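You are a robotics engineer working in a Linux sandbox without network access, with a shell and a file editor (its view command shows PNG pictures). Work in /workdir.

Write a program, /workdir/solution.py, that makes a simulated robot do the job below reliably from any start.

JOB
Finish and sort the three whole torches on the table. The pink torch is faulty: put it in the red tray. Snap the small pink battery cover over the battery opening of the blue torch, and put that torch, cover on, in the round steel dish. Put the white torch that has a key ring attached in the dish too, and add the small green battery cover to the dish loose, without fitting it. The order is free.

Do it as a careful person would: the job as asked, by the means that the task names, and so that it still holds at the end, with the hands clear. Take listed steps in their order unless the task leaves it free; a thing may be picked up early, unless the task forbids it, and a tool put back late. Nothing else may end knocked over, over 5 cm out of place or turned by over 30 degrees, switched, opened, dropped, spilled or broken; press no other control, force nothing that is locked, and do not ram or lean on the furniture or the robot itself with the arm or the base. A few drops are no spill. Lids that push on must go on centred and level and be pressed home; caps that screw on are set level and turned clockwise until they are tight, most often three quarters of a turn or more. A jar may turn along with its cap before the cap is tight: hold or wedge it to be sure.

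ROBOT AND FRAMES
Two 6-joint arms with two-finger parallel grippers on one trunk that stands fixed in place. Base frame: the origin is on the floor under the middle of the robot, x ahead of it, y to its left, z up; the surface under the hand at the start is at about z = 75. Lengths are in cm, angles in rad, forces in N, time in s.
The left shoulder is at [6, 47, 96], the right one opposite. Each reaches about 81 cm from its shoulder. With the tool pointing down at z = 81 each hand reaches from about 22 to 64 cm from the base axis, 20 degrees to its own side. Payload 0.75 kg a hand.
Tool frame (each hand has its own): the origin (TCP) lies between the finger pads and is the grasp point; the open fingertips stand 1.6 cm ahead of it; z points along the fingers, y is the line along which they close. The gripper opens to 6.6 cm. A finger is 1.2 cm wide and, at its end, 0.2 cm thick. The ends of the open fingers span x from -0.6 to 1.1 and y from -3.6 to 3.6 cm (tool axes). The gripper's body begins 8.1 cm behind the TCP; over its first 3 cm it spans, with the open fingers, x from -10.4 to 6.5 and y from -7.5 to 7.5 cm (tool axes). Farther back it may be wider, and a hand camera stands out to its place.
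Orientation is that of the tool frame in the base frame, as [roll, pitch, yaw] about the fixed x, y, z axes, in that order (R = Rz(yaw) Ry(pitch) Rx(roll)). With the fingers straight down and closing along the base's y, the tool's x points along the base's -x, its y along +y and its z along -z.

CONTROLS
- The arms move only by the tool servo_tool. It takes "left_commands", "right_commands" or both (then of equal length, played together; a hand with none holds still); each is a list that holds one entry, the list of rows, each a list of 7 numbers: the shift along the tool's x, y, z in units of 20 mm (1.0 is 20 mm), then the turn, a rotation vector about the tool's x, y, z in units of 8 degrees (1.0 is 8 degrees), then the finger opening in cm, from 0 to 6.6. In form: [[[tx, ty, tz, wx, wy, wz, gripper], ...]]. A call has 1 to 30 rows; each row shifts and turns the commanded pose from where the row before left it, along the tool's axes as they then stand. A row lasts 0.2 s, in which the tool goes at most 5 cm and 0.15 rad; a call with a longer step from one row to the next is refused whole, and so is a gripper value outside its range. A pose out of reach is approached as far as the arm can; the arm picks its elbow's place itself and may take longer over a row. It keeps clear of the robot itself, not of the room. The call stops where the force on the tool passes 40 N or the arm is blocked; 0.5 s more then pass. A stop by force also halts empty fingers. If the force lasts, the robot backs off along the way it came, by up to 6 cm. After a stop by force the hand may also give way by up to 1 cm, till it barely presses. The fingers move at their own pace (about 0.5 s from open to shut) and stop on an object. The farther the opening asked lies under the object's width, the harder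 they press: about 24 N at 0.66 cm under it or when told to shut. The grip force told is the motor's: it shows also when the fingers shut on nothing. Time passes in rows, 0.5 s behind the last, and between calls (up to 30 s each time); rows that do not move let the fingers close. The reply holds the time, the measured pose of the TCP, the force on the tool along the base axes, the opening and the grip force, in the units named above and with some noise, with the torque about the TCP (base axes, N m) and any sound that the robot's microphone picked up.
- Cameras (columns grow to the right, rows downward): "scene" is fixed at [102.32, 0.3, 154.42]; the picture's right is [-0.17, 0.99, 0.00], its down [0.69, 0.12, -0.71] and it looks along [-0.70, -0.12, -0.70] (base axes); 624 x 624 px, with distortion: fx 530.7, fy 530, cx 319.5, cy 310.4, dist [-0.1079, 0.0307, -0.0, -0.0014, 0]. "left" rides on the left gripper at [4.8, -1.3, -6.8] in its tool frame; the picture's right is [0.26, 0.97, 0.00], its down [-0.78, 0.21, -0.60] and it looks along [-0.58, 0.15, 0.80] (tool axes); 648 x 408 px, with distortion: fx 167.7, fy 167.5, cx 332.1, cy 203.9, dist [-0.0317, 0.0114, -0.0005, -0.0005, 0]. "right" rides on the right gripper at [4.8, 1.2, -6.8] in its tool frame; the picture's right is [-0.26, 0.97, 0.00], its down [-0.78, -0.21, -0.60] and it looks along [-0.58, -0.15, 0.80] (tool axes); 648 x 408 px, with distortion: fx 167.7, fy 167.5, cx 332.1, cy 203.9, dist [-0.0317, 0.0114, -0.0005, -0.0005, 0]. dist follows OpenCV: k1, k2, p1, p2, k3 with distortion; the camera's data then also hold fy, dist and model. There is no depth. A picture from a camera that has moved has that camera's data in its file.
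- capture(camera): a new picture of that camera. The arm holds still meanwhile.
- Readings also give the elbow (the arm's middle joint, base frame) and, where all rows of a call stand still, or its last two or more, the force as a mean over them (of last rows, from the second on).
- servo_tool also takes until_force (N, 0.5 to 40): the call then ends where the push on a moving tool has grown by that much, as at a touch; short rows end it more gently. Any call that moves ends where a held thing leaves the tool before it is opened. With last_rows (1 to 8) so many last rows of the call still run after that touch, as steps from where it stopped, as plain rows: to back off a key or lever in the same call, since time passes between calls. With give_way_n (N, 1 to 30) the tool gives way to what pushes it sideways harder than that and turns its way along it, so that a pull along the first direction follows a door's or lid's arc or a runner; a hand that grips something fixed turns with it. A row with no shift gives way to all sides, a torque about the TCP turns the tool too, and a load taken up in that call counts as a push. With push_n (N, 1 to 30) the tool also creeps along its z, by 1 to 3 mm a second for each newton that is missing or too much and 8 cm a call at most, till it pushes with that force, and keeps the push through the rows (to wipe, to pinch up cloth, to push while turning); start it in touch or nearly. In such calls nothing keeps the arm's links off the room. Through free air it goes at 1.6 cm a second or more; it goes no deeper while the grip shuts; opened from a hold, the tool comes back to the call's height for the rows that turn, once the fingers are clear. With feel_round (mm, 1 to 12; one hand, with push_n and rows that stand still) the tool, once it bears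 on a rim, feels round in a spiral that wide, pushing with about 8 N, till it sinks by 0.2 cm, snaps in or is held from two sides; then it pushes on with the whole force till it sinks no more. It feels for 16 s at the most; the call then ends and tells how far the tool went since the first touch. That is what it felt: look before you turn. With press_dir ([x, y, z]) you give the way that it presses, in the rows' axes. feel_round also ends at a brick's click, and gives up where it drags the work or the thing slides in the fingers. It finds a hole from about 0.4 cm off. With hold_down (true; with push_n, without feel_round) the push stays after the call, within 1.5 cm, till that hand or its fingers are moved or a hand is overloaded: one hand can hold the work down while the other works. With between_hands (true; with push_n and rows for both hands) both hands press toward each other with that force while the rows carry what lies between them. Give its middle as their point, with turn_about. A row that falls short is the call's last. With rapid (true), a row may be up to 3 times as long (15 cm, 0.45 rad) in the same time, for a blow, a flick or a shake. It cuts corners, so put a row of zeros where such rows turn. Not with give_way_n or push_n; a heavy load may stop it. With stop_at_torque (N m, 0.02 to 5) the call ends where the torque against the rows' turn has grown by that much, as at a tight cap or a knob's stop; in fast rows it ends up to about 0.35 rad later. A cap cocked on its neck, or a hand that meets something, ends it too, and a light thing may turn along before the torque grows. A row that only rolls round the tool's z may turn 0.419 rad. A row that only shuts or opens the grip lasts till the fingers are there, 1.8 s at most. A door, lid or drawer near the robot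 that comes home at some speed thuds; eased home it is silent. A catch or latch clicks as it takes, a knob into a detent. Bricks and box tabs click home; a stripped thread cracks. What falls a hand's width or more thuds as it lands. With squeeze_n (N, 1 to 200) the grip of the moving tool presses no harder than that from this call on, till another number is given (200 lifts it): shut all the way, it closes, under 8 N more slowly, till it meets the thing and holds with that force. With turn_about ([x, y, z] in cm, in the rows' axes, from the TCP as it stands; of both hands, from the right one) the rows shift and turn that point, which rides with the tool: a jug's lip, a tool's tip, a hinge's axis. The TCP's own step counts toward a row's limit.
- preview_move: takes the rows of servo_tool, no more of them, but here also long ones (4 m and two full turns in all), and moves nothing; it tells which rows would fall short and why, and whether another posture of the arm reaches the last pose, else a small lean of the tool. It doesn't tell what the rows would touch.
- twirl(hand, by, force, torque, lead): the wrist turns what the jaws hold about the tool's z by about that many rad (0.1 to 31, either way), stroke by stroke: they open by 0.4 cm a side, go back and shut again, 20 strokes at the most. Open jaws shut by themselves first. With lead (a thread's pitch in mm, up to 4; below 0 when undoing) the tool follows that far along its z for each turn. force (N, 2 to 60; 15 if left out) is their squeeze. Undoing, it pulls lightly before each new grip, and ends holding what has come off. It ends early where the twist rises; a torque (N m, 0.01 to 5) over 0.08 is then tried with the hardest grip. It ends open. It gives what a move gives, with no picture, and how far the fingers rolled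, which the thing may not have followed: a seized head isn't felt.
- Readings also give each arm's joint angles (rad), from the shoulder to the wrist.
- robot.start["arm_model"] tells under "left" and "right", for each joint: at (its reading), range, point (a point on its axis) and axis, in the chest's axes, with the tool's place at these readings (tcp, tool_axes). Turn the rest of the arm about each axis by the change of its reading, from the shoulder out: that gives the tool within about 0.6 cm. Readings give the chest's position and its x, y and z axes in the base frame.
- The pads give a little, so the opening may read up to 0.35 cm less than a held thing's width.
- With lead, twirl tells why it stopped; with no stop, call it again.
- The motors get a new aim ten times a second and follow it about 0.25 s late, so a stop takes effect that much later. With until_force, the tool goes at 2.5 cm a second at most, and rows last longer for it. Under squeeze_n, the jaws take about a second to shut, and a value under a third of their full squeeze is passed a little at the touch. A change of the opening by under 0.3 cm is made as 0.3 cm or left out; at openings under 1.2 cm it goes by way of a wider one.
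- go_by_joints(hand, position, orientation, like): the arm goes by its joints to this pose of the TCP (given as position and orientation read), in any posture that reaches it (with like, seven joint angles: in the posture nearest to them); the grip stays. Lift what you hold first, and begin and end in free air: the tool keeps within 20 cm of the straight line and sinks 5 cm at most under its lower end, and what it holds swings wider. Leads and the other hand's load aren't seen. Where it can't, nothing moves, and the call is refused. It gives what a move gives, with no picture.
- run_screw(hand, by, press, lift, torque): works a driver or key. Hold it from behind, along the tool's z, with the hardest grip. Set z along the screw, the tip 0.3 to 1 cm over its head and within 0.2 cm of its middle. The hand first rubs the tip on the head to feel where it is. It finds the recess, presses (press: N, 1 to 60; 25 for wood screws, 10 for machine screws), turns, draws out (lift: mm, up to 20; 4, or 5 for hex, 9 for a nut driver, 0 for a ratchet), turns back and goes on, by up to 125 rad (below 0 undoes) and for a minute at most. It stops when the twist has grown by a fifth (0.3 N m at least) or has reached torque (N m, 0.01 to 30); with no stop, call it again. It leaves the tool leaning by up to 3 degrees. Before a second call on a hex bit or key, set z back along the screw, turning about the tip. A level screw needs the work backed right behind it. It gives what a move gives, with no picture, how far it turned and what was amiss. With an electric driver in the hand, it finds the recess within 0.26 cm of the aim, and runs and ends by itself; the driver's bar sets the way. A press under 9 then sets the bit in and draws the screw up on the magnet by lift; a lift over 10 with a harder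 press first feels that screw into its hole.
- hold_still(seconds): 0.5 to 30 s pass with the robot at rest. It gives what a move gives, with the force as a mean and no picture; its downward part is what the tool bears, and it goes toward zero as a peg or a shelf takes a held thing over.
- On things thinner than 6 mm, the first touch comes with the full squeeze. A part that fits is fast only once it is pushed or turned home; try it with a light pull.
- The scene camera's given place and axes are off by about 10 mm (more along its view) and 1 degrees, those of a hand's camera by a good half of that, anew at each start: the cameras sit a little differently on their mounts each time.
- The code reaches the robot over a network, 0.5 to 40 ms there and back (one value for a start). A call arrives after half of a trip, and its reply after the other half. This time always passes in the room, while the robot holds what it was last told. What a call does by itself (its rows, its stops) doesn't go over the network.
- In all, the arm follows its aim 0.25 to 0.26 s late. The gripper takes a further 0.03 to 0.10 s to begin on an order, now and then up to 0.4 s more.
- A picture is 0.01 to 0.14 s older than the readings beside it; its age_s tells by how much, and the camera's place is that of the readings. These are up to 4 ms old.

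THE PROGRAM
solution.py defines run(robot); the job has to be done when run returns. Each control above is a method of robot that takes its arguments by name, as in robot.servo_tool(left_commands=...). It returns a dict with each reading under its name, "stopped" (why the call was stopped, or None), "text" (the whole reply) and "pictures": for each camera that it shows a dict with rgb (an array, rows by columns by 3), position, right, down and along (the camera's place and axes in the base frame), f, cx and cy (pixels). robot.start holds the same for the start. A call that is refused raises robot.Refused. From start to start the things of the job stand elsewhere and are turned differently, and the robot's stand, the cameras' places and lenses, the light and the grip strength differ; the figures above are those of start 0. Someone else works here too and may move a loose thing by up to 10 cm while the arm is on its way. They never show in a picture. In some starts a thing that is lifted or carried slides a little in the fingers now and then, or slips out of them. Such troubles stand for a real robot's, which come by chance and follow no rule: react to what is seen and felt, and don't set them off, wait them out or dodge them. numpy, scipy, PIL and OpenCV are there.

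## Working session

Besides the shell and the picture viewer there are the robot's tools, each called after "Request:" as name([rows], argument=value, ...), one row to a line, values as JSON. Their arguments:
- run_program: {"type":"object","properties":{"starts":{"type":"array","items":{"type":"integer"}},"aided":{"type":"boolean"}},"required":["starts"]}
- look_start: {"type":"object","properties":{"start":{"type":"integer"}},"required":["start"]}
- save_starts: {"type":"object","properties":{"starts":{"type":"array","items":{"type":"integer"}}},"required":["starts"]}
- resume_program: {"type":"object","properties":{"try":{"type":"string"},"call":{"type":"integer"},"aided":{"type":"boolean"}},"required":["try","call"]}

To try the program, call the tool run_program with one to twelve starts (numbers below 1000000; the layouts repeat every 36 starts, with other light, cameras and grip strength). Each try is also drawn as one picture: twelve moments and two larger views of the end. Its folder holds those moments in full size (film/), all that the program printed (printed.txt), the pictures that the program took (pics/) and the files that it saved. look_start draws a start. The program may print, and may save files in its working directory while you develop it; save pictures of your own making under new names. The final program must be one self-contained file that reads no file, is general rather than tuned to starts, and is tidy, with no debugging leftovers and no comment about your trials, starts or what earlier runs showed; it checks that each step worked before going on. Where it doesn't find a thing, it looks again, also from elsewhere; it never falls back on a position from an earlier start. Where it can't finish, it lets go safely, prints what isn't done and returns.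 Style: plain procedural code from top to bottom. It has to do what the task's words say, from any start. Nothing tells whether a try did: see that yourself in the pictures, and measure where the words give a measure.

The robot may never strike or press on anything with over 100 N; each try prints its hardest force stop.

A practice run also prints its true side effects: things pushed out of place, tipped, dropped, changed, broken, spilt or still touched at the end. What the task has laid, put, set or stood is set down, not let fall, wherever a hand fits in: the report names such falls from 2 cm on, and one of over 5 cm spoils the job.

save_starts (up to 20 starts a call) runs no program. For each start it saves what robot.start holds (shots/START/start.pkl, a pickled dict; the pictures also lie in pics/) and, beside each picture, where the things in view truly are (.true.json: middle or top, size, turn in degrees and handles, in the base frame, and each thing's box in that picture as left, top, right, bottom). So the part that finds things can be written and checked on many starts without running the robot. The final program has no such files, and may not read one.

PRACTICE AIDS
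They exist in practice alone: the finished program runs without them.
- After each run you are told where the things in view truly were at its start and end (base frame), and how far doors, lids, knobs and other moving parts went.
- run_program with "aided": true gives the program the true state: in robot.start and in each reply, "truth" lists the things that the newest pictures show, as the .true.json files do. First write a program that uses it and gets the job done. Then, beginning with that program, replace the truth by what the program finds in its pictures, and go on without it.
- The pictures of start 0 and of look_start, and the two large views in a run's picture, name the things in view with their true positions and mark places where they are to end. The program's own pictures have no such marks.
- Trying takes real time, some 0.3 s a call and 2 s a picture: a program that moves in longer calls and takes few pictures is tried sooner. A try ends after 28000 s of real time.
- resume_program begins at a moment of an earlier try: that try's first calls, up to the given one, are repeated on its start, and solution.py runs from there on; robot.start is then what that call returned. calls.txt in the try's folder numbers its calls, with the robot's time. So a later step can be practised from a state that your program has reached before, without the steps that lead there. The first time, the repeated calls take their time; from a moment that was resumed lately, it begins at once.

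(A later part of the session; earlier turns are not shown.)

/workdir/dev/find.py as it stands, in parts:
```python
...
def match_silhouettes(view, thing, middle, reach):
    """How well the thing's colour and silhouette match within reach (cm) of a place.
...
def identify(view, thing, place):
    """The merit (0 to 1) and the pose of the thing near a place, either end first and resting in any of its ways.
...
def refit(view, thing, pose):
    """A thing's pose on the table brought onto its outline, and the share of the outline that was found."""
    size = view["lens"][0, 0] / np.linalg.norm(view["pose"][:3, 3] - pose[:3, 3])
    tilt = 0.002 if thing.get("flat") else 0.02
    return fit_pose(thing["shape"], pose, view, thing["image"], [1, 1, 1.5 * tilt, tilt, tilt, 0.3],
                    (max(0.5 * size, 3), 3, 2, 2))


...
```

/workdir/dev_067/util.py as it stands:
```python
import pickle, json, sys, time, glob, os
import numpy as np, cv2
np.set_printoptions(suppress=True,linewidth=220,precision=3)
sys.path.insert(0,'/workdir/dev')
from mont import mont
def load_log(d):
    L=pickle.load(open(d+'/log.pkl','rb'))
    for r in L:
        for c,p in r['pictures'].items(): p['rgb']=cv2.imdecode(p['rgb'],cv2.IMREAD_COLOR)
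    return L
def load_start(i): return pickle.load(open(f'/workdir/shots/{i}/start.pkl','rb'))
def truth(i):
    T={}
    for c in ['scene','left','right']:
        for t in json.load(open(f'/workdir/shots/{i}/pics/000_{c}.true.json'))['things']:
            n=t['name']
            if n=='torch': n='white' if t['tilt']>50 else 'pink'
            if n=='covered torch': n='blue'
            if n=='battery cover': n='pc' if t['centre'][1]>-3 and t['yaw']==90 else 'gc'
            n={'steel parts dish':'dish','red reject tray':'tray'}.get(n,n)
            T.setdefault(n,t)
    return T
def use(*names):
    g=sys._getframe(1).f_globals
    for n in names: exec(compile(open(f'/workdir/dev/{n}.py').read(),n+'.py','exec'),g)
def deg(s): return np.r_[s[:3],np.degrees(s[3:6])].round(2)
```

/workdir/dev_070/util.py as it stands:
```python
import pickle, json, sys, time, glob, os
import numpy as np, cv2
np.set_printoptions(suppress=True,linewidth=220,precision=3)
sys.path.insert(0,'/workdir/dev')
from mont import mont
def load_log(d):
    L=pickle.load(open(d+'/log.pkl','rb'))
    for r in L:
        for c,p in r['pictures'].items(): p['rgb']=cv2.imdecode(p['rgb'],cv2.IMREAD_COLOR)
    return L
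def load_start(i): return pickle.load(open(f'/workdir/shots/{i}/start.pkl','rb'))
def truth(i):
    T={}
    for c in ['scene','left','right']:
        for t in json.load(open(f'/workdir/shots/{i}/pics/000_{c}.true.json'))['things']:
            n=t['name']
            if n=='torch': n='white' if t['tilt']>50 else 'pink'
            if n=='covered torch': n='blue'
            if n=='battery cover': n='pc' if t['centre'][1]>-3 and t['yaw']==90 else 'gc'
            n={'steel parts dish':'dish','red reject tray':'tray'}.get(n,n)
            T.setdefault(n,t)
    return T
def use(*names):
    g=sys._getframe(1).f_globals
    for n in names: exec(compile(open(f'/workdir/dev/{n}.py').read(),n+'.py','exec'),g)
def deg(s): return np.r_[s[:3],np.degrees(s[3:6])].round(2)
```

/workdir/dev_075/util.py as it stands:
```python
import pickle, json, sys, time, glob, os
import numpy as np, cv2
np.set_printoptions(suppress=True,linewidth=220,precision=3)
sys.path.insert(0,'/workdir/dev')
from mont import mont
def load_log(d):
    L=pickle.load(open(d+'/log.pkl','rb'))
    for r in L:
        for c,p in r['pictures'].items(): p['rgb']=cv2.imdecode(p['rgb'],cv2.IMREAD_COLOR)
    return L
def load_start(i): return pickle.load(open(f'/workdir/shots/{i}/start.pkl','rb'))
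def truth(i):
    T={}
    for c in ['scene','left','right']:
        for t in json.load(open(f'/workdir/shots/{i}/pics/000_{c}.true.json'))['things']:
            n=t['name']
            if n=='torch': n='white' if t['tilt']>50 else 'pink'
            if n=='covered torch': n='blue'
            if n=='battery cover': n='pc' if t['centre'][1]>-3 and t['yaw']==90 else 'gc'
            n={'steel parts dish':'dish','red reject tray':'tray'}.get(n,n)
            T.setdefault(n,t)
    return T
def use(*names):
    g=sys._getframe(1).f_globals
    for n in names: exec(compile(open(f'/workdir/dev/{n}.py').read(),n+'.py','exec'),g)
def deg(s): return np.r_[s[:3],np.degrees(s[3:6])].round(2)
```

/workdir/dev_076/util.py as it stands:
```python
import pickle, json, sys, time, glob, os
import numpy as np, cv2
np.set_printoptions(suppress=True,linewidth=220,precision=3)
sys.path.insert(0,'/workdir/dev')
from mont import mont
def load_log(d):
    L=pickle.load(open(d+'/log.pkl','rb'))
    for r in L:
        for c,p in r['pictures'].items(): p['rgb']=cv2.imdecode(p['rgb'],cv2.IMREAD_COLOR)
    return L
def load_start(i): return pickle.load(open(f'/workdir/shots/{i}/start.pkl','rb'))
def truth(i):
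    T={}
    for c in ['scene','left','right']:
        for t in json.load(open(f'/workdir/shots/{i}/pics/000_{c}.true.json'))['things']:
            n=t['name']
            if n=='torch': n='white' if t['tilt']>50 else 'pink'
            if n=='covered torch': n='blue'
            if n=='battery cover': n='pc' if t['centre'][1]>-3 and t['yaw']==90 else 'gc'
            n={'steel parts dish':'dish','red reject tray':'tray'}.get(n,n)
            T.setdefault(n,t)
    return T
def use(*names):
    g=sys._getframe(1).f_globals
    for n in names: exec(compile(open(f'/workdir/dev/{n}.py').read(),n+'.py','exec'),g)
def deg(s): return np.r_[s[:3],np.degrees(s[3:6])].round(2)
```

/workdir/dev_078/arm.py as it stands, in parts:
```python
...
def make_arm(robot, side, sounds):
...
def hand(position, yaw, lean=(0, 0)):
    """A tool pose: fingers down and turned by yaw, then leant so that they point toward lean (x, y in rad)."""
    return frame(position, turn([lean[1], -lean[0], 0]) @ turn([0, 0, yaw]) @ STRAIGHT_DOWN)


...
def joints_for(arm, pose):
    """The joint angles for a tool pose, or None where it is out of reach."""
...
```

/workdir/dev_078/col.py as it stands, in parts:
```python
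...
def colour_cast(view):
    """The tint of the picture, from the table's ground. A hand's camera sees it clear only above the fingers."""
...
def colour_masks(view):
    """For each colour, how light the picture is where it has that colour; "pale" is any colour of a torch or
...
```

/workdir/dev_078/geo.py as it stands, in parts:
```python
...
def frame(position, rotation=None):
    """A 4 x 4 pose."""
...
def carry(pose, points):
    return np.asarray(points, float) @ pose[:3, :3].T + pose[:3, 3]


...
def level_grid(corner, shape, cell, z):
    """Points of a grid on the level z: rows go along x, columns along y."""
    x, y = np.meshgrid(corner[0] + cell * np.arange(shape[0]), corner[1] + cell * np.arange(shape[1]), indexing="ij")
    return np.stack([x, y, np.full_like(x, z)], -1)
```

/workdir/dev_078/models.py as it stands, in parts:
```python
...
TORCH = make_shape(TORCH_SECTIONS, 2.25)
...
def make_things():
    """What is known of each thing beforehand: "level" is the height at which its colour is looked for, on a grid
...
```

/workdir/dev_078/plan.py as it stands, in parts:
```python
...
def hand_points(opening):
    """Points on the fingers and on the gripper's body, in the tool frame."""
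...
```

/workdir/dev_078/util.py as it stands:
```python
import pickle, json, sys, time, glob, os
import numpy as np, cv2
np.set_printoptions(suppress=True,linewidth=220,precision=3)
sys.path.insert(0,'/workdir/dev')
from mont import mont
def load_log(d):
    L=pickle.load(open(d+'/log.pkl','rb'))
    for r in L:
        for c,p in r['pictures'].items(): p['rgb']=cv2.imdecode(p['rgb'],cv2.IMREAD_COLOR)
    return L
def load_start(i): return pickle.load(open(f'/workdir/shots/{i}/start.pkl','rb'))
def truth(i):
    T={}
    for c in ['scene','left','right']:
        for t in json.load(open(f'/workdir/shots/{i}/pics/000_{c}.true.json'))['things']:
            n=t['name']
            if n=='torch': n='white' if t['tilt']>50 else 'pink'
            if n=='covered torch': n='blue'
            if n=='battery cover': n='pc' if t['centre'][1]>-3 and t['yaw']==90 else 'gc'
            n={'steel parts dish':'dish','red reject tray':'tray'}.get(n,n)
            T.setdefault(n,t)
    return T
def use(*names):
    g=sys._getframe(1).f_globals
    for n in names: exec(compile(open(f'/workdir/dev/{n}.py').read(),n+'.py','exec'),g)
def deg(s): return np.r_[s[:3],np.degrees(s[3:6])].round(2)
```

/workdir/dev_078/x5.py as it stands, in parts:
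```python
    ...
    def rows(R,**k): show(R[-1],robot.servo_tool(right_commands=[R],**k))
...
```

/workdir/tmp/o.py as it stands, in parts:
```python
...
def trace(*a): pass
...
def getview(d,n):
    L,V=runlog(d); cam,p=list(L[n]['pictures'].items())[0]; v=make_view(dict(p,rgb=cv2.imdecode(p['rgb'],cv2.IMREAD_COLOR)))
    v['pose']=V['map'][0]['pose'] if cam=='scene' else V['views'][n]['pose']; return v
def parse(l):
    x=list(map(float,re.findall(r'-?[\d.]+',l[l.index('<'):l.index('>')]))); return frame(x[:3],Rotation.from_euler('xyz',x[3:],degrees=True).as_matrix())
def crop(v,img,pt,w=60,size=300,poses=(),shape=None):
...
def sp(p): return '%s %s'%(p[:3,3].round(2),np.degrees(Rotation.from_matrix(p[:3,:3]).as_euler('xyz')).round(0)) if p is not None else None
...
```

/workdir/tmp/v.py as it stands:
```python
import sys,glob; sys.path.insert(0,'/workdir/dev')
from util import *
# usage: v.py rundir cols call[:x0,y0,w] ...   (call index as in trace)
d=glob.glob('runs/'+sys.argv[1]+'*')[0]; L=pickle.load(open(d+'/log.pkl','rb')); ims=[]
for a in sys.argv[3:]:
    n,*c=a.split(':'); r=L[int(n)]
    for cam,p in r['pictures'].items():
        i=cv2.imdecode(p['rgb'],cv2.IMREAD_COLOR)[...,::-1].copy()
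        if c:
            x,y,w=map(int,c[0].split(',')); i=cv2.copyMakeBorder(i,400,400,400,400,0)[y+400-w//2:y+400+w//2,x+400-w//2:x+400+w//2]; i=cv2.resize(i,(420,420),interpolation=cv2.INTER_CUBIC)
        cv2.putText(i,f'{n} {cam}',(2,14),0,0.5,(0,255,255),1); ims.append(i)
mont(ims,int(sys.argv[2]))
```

```bash
cd /workdir; grep -h "white torch" runs/079_start105/trace.txt | grep -v -E "changed|sight white torch$" | cut -c1-150 | head -50; cd tmp; cat > q.py <<'EOF'
from o import *
R=[]
for f in sorted(glob.glob('/workdir/runs/07[5-9]_*/trace.txt')):
    L=open(f).read().split('\n')
    for i,l in enumerate(L):
        if ' pick ' in l: side=l.split()[2]; flat='cover' in l
        if ' near ' in l and '<' in l: p=parse(l)
        if '  at [' in l and flat:
            x=list(map(float,re.findall(r'-?\d+\.\d*',l)))
            r=np.linalg.norm(p[:2,3]-[6,47 if side=='left' else -47]); R.append((r,x[2],x[-1]))
R=np.array(R)
for lo,hi in((18,24),(24,28),(28,33),(33,38),(38,44),(44,50),(50,70)):
    s=R[(R[:,0]>=lo)&(R[:,0]<hi)]
    if len(s): print(lo,hi,len(s),'dz',np.quantile(s[:,1],[0,.5,1]).round(2),'F',np.quantile(s[:,2],[0,.5,1]).round(1))
EOF
python q.py
```

```text
27   sight white torch 0.71 <[55.28 43.21 76.2 ] [-98.  -0. -91.]> 0.65 [51.43  8.07] 0.63 [ 64.22 -39.11]
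57   sight white torch 0.71 <[55.27 43.21 76.2 ] [-98.  -0. -91.]> 0.67 [ 64.21 -38.97]
86   sight white torch 0.73 <[ 67.5  -36.78  76.5 ] [  0.   7. 177.]> 0.72 [55.28 43.22] 0.7 [ 60.24 -28.08]
86 reach white torch 0.3 0.3
89 confirm white torch 0.39 [192] <[ 66.46 -38.69  76.5 ] [ -0.   7. -91.]>
92   sight white torch 0.7 <[55.27 43.24 76.2 ] [-98.  -0. -91.]> 0.55 [ 65.86 -44.37]
92 SORTED white torch False False
93   sight white torch 0.71 <[55.28 43.21 76.2 ] [-98.  -0. -91.]>
97   sight white torch 0.65 <[51.89  9.1  76.19] [98.  0. 41.]>
106   sight white torch 0.71 <[ 60.4  -28.04  76.2 ] [ 97.  -0. -68.]>
107   sight white torch 0.6 <[66.15 -8.45 76.2 ] [  97.    0. -147.]>
109   sight white torch 0.6 <[51.82  8.42 76.2 ] [97.  0. 39.]>
112   sight white torch 0.72 <[55.29 43.21 76.2 ] [-98.  -0. -91.]> 0.59 [ 68.5  -37.18]
112 SORTED white torch False False
113   sight white torch 0.72 <[55.27 43.22 76.2 ] [-98.  -0. -91.]> 0.59 [ 68.35 -37.2 ]
117   sight white torch 0.59 <[51.82  9.31 76.5 ] [ 0.  7. 37.]>
118   sight white torch 0.59 <[52.    9.   76.19] [98. -1. 36.]>
120   sight white torch 0.75 <[26.12 -1.55 76.51] [ 0.  7. 85.]>
126   sight white torch 0.7 <[ 60.39 -28.04  76.2 ] [ 97.  -0. -68.]>
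129   sight white torch 0.59 <[51.76  8.35 76.2 ] [97.  0. 39.]>
132   sight white torch 0.72 <[55.28 43.22 76.2 ] [-98.  -0. -91.]>
132 SORTED white torch False False
294   sight white torch 0.71 <[55.27 43.22 76.2 ] [-98.  -0. -91.]> 0.63 [ 60.25 -28.08]
295   sight white torch 0.71 <[55.29 43.21 76.2 ] [-98.  -0. -91.]> 0.62 [ 60.23 -28.08]
297   sight white torch 0.64 <[33.6  25.93 76.2 ] [ 98.  -0. 138.]>
299   sight white torch 0.59 <[51.84  9.33 76.5 ] [ 0.  7. 36.]>
306   sight white torch 0.58 <[ 45.73 -22.68  76.5 ] [ 0.  7. 44.]>
308   sight white torch 0.66 <[ 59.96 -28.36  76.5 ] [  0.   7. -57.]> 0.6 [ 66.8  -12.45]
309   sight white torch 0.57 <[ 67.24 -12.27  76.2 ] [-97.  -0.  88.]>
311   sight white torch 0.57 <[ 44.25 -16.37  76.5 ] [   0.    7. -166.]>
314   sight white torch 0.79 <[ 66.75 -36.82  76.5 ] [   0.    7. -180.]> 0.72 [55.28 43.22] 0.63 [51.43  8.07]
314 SORTED white torch False False
314 reach white torch 0.3 0.3
317 confirm white torch 0.4 [183] <[ 66.61 -38.58  76.5 ] [  0.   7. -91.]>
320   sight white torch 0.72 <[55.28 43.22 76.2 ] [-98.  -0. -91.]> 0.64 [51.45  8.09]
320 SORTED white torch False False
321   sight white torch 0.71 <[55.28 43.22 76.2 ] [-98.  -0. -91.]> 0.64 [51.44  8.09]
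325   sight white torch 0.59 <[52.    9.01 76.19] [98. -1. 36.]>
326   sight white torch 0.55 <[ 65.45 -11.46  76.2 ] [-97.   0. -52.]>
332   sight white torch 0.6 <[ 42.16 -17.82  76.5 ] [-0.  7. 36.]> 0.56 [ 45.67 -22.72]
334   sight white torch 0.68 <[ 60.41 -28.05  76.2 ] [ 97.  -0. -68.]>
340   sight white torch 0.71 <[55.28 43.21 76.2 ] [-98.  -0. -91.]> 0.6 [ 68.8  -37.35] 0.56 [ 65.73 -37.14]
340 SORTED white torch False False
341   sight white torch 0.71 <[55.29 43.2  76.2 ] [-98.  -0. -91.]> 0.6 [ 68.61 -37.15] 0.57 [ 65.7  -37.16]
345   sight white torch 0.62 <[51.9   9.12 76.19] [98.  0. 41.]>
352   sight white torch 0.6 <[ 42.05 -18.04  76.5 ] [  -0.    7. -167.]>
354   sight white torch 0.7 <[ 60.42 -28.05  76.2 ] [ 97.  -0. -67.]>
360   sight white torch 0.71 <[55.28 43.21 76.2 ] [-98.  -0. -91.]> 0.59 [ 67.03 -36.78]
360 SORTED white torch False False
361   sight white torch 0.72 <[55.28 43.22 76.2 ] [-98.  -0. -91.]> 0.58 [ 68.51 -37.22] 0.57 [ 65.62 -36.99]
18 24 3 dz [-0.04  0.01  0.03] F [ 3.7 17.5 18.9]
24 28 11 dz [-0.1  0.   0.2] F [ 2.4 16.5 23.6]
28 33 10 dz [-0.02  0.1   0.14] F [ 4.5  9.6 14.2]
33 38 10 dz [0.02 0.13 0.18] F [0.6 5.  7.8]
38 44 11 dz [-0.14  0.06  0.14] F [ 2.7  4.8 10.4]
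44 50 26 dz [-0.08  0.06  0.15] F [1.6 3.8 9.3]
50 70 27 dz [-0.17  0.03  0.19] F [-1.3  2.1  8.6]
```

```bash
cd /workdir/tmp; cat > q.py <<'EOF'
from o import *
T=make_things(); t=T['white torch']; rows=[[],[]]
for n in (86,106,126,334):
    v=getview('079_start105',n)
    if n==86: v['fixed']=True
    m,p=identify(v,t,[60.3,-28]); g,sc=match_silhouettes(v,t,[60.3,-28],1.5); print(n,round(m,2),round(sc.max(),2),round(refit(v,t,p)[1],2),sp(p),colour_cast(v))
    M=colour_masks(v)
    w=130 if n==86 else 110
    rows[0].append(crop(v,v['rgb'],[60.3,-28,76.2],w,400,[p],TORCH))
    rows[1].append(crop(v,np.uint8(255*np.dstack([M['white']+M['pink']+M['other']*0.5,M['white']+M['green']+M['other']*0.5,M['white']+M['blue']])),[60.3,-28,76.2],w,400))
cv2.imwrite('m.png',np.vstack([np.hstack(r) for r in rows]))
EOF
python q.py
```

```text
86 0.7 0.67 0.75 [ 60.24 -28.08  76.2 ] [-98.  -0. -66.] [1.032 0.996 0.972]
106 0.71 0.68 0.74 [ 60.4  -28.04  76.2 ] [ 97.  -0. -68.] [0.978 1.002 1.02 ]
126 0.7 0.66 0.74 [ 60.39 -28.04  76.2 ] [ 97.  -0. -68.] [0.975 1.    1.025]
334 0.68 0.66 0.71 [ 60.41 -28.05  76.2 ] [ 97.  -0. -68.] [0.976 1.001 1.023]
```

View /workdir/tmp/m.png

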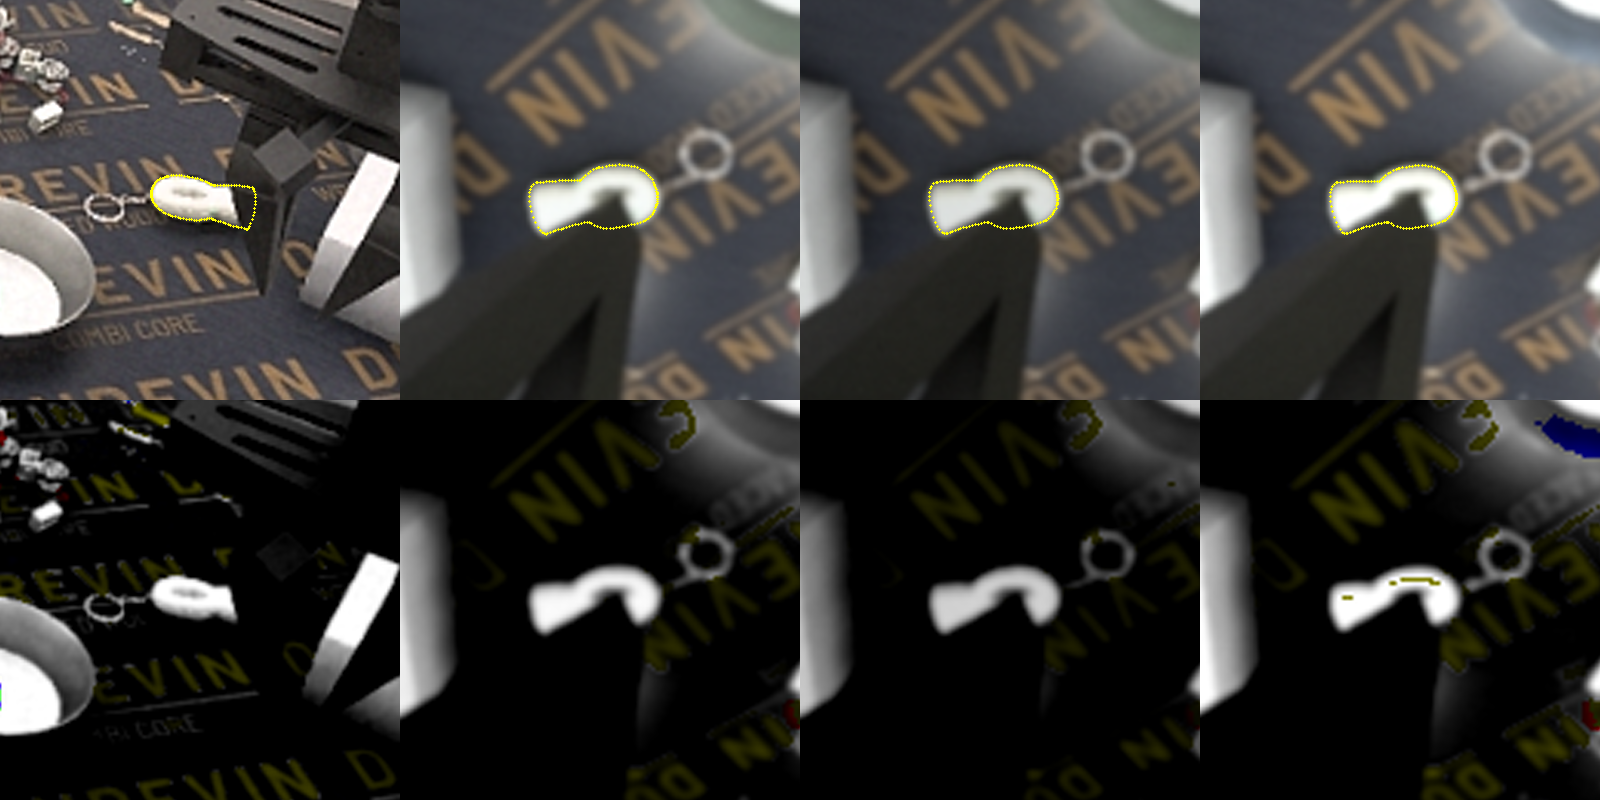

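```bash
cd /workdir; python tmp/v.py 079_start105 3 0 86 379; cd tmp; cat > q.py <<'EOF'
from o import *
import json
for f in sorted(glob.glob('/workdir/runs/07[5-9]_*/views.pkl')):
    V=pickle.load(open(f,'rb'))
    if V['map']: m=V['map'][0]; print(f.split('/')[3][4:],m['pose'][:3,3].round(0),int(m['lens'][0,0]),end=' | ')
EOF
python q.py
```

```text
start72 [107. -18. 149.] 538 | start73 [100. -43. 143.] 556 | start74 [ 89.  56. 142.] 487 | start75 [122.   5. 143.] 549 | start76 [ 85.  67. 148.] 483 | start77 [ 94.  28. 153.] 471 | start78 [ 94.  -5. 166.] 548 | start79 [ 89. -36. 159.] 536 | start80 [ 99. -16. 153.] 575 | start81 [ 86.  61. 139.] 498 | start82 [ 87.   2. 162.] 633 | start83 [ 75. -68. 143.] 535 | start84 [ 66.  71. 138.] 481 | start85 [ 99. -53. 139.] 595 | start86 [113.   5. 139.] 548 | start87 [101.  36. 144.] 477 | start88 [105.  -8. 151.] 600 | start89 [102. -43. 146.] 525 | start90 [ 83. -69. 180.] 710 | start91 [108.  23. 144.] 572 | start92 [108.  -8. 143.] 652 | start93 [ 96.  -4. 162.] 641 | start94 [ 95. -18. 158.] 636 | start95 [ 86. -36. 159.] 496 | start85 [ 99. -54. 139.] 595 | start88 [105.  -8. 151.] 600 | start92 [109.  -8. 143.] 652 | start93 [ 96.  -4. 162.] 641 | start94 [ 95. -18. 158.] 636 | start100 [ 83.  35. 164.] 466 | start101 [112. -28. 138.] 530 | start102 [ 98. -12. 158.] 562 | start103 [ 95. -61. 139.] 641 | start104 [ 74.  52. 134.] 473 | start105 [-24. -43. 143.] 509 | start106 [ 66. -54. 160.] 531 | start107 [105. -25. 148.] 572 | start96 [ 97. -31. 145.] 574 | start97 [ 91. -15. 161.] 572 | start98 [ 79. -42. 164.] 480 | start99 [ 80. -62. 145.] 521 | 
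```

View /workdir/tmp/m.png

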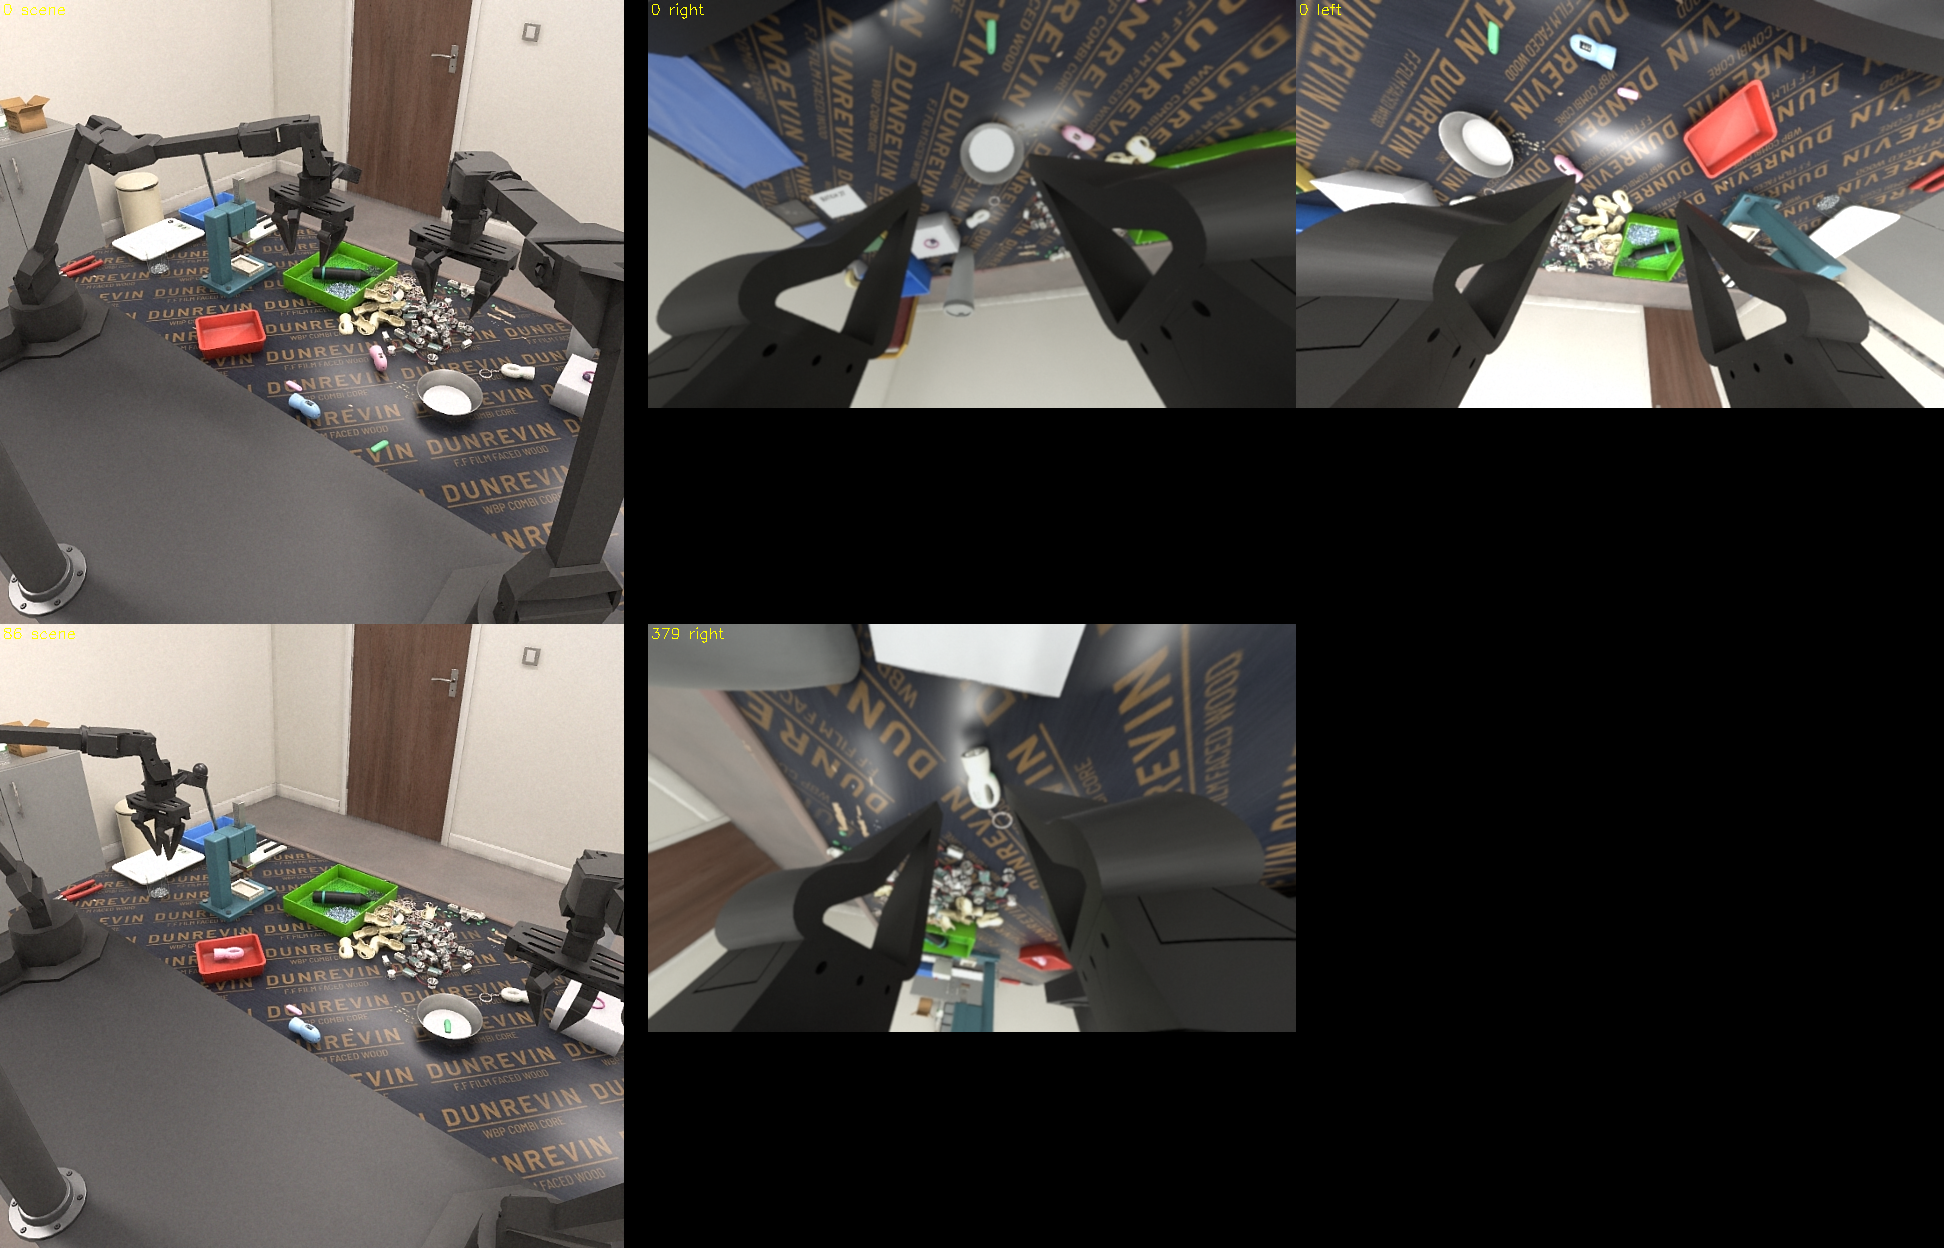

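Request:
save_starts(starts=[1020,1021,1022,1023,1024,1025,1026,1027,1028,1029,1030,1031,1032,1033,1034,1035,1036,1037,1038,1039])

```text
shots/1020: start.pkl, pics/000_scene.true.json, pics/000_right.true.json, pics/000_left.true.json
shots/1021: start.pkl, pics/000_scene.true.json, pics/000_right.true.json, pics/000_left.true.json
shots/1022: start.pkl, pics/000_scene.true.json, pics/000_right.true.json, pics/000_left.true.json
shots/1023: start.pkl, pics/000_scene.true.json, pics/000_right.true.json, pics/000_left.true.json
shots/1024: start.pkl, pics/000_scene.true.json, pics/000_right.true.json, pics/000_left.true.json
shots/1025: start.pkl, pics/000_scene.true.json, pics/000_right.true.json, pics/000_left.true.json
shots/1026: start.pkl, pics/000_scene.true.json, pics/000_right.true.json, pics/000_left.true.json
shots/1027: start.pkl, pics/000_scene.true.json, pics/000_right.true.json, pics/000_left.true.json
shots/1028: start.pkl, pics/000_scene.true.json, pics/000_right.true.json, pics/000_left.true.json
shots/1029: start.pkl, pics/000_scene.true.json, pics/000_right.true.json, pics/000_left.true.json
shots/1030: start.pkl, pics/000_scene.true.json, pics/000_right.true.json, pics/000_left.true.json
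shots/1031: start.pkl, pics/000_scene.true.json, pics/000_right.true.json, pics/000_left.true.json
shots/1032: start.pkl, pics/000_scene.true.json, pics/000_right.true.json, pics/000_left.true.json
shots/1033: start.pkl, pics/000_scene.true.json, pics/000_right.true.json, pics/000_left.true.json
shots/1034: start.pkl, pics/000_scene.true.json, pics/000_right.true.json, pics/000_left.true.json
shots/1035: start.pkl, pics/000_scene.true.json, pics/000_right.true.json, pics/000_left.true.json
shots/1036: start.pkl, pics/000_scene.true.json, pics/000_right.true.json, pics/000_left.true.json
shots/1037: start.pkl, pics/000_scene.true.json, pics/000_right.true.json, pics/000_left.true.json
shots/1038: start.pkl, pics/000_scene.true.json, pics/000_right.true.json, pics/000_left.true.json
shots/1039: start.pkl, pics/000_scene.true.json, pics/000_right.true.json, pics/000_left.true.json
```

Request:
save_starts(starts=[1040,1041,1042,1043,1044,1045,1046,1047,1048,1049,1050,1051,1052,1053,1054,1055,1056,1057,1058,1059])

```text
shots/1040: start.pkl, pics/000_scene.true.json, pics/000_right.true.json, pics/000_left.true.json
shots/1041: start.pkl, pics/000_scene.true.json, pics/000_right.true.json, pics/000_left.true.json
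shots/1042: start.pkl, pics/000_scene.true.json, pics/000_right.true.json, pics/000_left.true.json
shots/1043: start.pkl, pics/000_scene.true.json, pics/000_right.true.json, pics/000_left.true.json
shots/1044: start.pkl, pics/000_scene.true.json, pics/000_right.true.json, pics/000_left.true.json
shots/1045: start.pkl, pics/000_scene.true.json, pics/000_right.true.json, pics/000_left.true.json
shots/1046: start.pkl, pics/000_scene.true.json, pics/000_right.true.json, pics/000_left.true.json
shots/1047: start.pkl, pics/000_scene.true.json, pics/000_right.true.json, pics/000_left.true.json
shots/1048: start.pkl, pics/000_scene.true.json, pics/000_right.true.json, pics/000_left.true.json
shots/1049: start.pkl, pics/000_scene.true.json, pics/000_right.true.json, pics/000_left.true.json
shots/1050: start.pkl, pics/000_scene.true.json, pics/000_right.true.json, pics/000_left.true.json
shots/1051: start.pkl, pics/000_scene.true.json, pics/000_right.true.json, pics/000_left.true.json
shots/1052: start.pkl, pics/000_scene.true.json, pics/000_right.true.json, pics/000_left.true.json
shots/1053: start.pkl, pics/000_scene.true.json, pics/000_right.true.json, pics/000_left.true.json
shots/1054: start.pkl, pics/000_scene.true.json, pics/000_right.true.json, pics/000_left.true.json
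shots/1055: start.pkl, pics/000_scene.true.json, pics/000_right.true.json, pics/000_left.true.json
shots/1056: start.pkl, pics/000_scene.true.json, pics/000_right.true.json, pics/000_left.true.json
shots/1057: start.pkl, pics/000_scene.true.json, pics/000_right.true.json, pics/000_left.true.json
shots/1058: start.pkl, pics/000_scene.true.json, pics/000_right.true.json, pics/000_left.true.json
shots/1059: start.pkl, pics/000_scene.true.json, pics/000_right.true.json, pics/000_left.true.json
```

```bash
cd /workdir/tmp; cat > q.py <<'EOF'
from o import *
R=[]
for f in sorted(glob.glob('/workdir/shots/*/start.pkl')):
    s=pickle.load(open(f,'rb')); p=np.array(s['pictures']['scene']['position']); d=p-[40,-5,75]
    R.append((round(np.degrees(np.arctan2(d[1],d[0]))),f.split('/')[3],p.round().astype(int).tolist()))
R.sort(); print(len(R)); print([r for r in R if abs(r[0])>65]); print([r[0] for r in R])
s=pickle.load(open('/workdir/shots/1020/start.pkl','rb'))
for side,y in(('left',36),('right',-38)):
    arm=make_arm(type('R',(),{'start':s})(),side,[])
    for x,z,l in((28,100,0),(28,110,0),(28,116,0),(30,116,0.4),(30,122,0.6),(26,112,0.2)):
        print(side,x,z,l,joints_for(arm,hand([x,y,z],0,(l,0))))
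EOF
python q.py
```

```text
96
[(-154, '1009', [-16, -33, 157]), (-152, '1037', [-34, -44, 145]), (-131, '1044', [-5, -56, 162]), (-68, '1024', [66, -68, 138]), (69, '26', [65, 61, 158]), (72, '1005', [63, 65, 149]), (72, '1011', [66, 74, 146]), (84, '1049', [51, 101, 164]), (93, '1029', [34, 109, 161])]
[-154, -152, -131, -68, -64, -62, -60, -58, -55, -54, -50, -48, -44, -43, -42, -42, -40, -39, -39, -37, -37, -35, -35, -33, -32, -30, -30, -29, -27, -25, -24, -23, -23, -22, -18, -16, -11, -11, -10, -8, -6, -4, -4, -3, -3, -2, -1, 0, 1, 1, 2, 2, 4, 4, 5, 6, 7, 9, 10, 11, 18, 23, 23, 25, 26, 28, 30, 31, 33, 36, 37, 38, 39, 39, 40, 40, 41, 42, 43, 44, 46, 48, 50, 50, 50, 51, 52, 52, 54, 55, 55, 69, 72, 72, 84, 93]
left 28 100 0 [ 0.463 -0.352  2.132  0.     1.362  0.462]
left 28 110 0 [ 0.463 -0.365  1.808  0.     1.699  0.463]
left 28 116 0 [ 0.463 -0.321  1.565  0.     1.898  0.463]
left 30 116 0.4 [ 0.596 -0.494  1.754 -0.22   1.546  0.563]
left 30 122 0.6 [ 0.713 -0.527  1.629 -0.378  1.564  0.622]
left 26 112 0.2 [ 0.601 -0.523  1.871 -0.112  1.628  0.584]
right 28 100 0 [ 0.388 -0.38   2.156  0.     1.367  0.387]
right 28 110 0 [ 0.388 -0.392  1.83   0.     1.704  0.387]
right 28 116 0 [ 0.388 -0.347  1.587  0.     1.902  0.387]
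right 30 116 0.4 [ 0.506 -0.526  1.776 -0.19   1.539  0.478]
right 30 122 0.6 [ 0.616 -0.563  1.651 -0.332  1.547  0.536]
right 26 112 0.2 [ 0.511 -0.557  1.894 -0.097  1.63   0.496]
```

```bash
cd /workdir/tmp; cat > q.py <<'EOF'
from o import *
C=[]
for f in sorted(glob.glob('/workdir/shots/*/start.pkl')):
    s=pickle.load(open(f,'rb')); C.append(np.array(s['pictures']['scene']['position']))
C+= [np.array(p,float) for p in([-24,-43,143],[-24,43,143],[-5,56,162],[-30,-10,150],[34,-109,161],[75,-68,143],[66,71,138])]
C=np.array(C)
def body(arm,pose):
    q=joints_for(arm,pose)
    if q is None: return None
    ch=arm['chain']; moved=np.eye(4); P=[]
    for point,axis,change in zip(ch['points'],ch['axes'],q-ch['at']):
        P.append(carry(moved,point)); spin=cv2.Rodrigues(axis*change)[0]; moved=moved@frame(point-spin@point,spin)
    P=P[1:]+[carry(pose,[0,0,-10])]
    pts=[np.linspace(a,b,12) for a,b in zip(P,P[1:])]
    return np.vstack(pts),carry(pose,hand_points(3))
G=level_grid((20,-42),(26,42),2,76).reshape(-1,3)
def hidden(cam,B):
    d=G-cam; d/=np.linalg.norm(d,axis=1,keepdims=True); h=np.zeros(len(G),bool)
    for pts,r in zip(B,(4,1.5)):
        v=pts-cam; t=d@v.T; h|=((v**2).sum(1)[None]-t**2<r*r).any(1)
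    return h
for side,sg in(('left',1),('right',-1)):
    arm=make_arm(type('R',(),{'start':s})(),side,[])
    for x,y,z,yaw in((28,37,100,0),(28,37,114,0),(28,47,100,0),(28,47,114,0),(24,58,100,0.5),(24,58,114,0.5),(15,68,100,1.1),(15,68,112,1.1),(6,70,102,1.5)):
        B=body(arm,hand([x,y*sg,z],yaw*sg))
        if B is None: print('no'); continue
        H=np.array([hidden(c,B).mean() for c in C]); o=np.argsort(-H)[:6]
        print(side,x,y,z,' '.join('%d%%@%d,%d'%(100*H[i],*C[i][:2]) for i in o if H[i]>0))
EOF
python q.py
```

```text
left 28 37 100 27%@-5,56 21%@34,108 8%@-24,43 7%@51,100 1%@64,60 1%@62,64
left 28 37 114 32%@-5,56 11%@34,108 3%@51,100
left 28 47 100 21%@34,108 16%@-5,56 7%@51,100 1%@62,64 1%@64,60 0%@-24,43
left 28 47 114 24%@-5,56 23%@34,108 5%@51,100
left 24 58 100 10%@-24,43 10%@34,108 5%@-5,56 2%@51,100
left 24 58 114 13%@34,108 12%@-5,56 8%@-24,43
left 15 68 100 9%@-24,43 5%@-5,56
left 15 68 112 9%@-24,43 7%@-5,56
left 6 70 102 9%@-24,43 8%@-5,56
right 28 37 100 28%@-4,-55 20%@34,-109 9%@-16,-32 8%@-24,-43 5%@-33,-43 1%@65,-54
right 28 37 114 32%@-4,-55 9%@34,-109 2%@-16,-32
right 28 47 100 22%@34,-109 18%@-4,-55 1%@-24,-43 1%@-33,-43 0%@65,-54 0%@-16,-32
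right 28 47 114 27%@-4,-55 21%@34,-109 1%@-33,-43
right 24 58 100 12%@-24,-43 10%@34,-109 8%@-33,-43 6%@-4,-55
right 24 58 114 14%@-4,-55 14%@34,-109 10%@-24,-43 7%@-33,-43
right 15 68 100 12%@-24,-43 9%@-33,-43 6%@-4,-55
right 15 68 112 12%@-24,-43 9%@-33,-43 9%@-4,-55
right 6 70 102 11%@-24,-43 9%@-4,-55 8%@-33,-43
```

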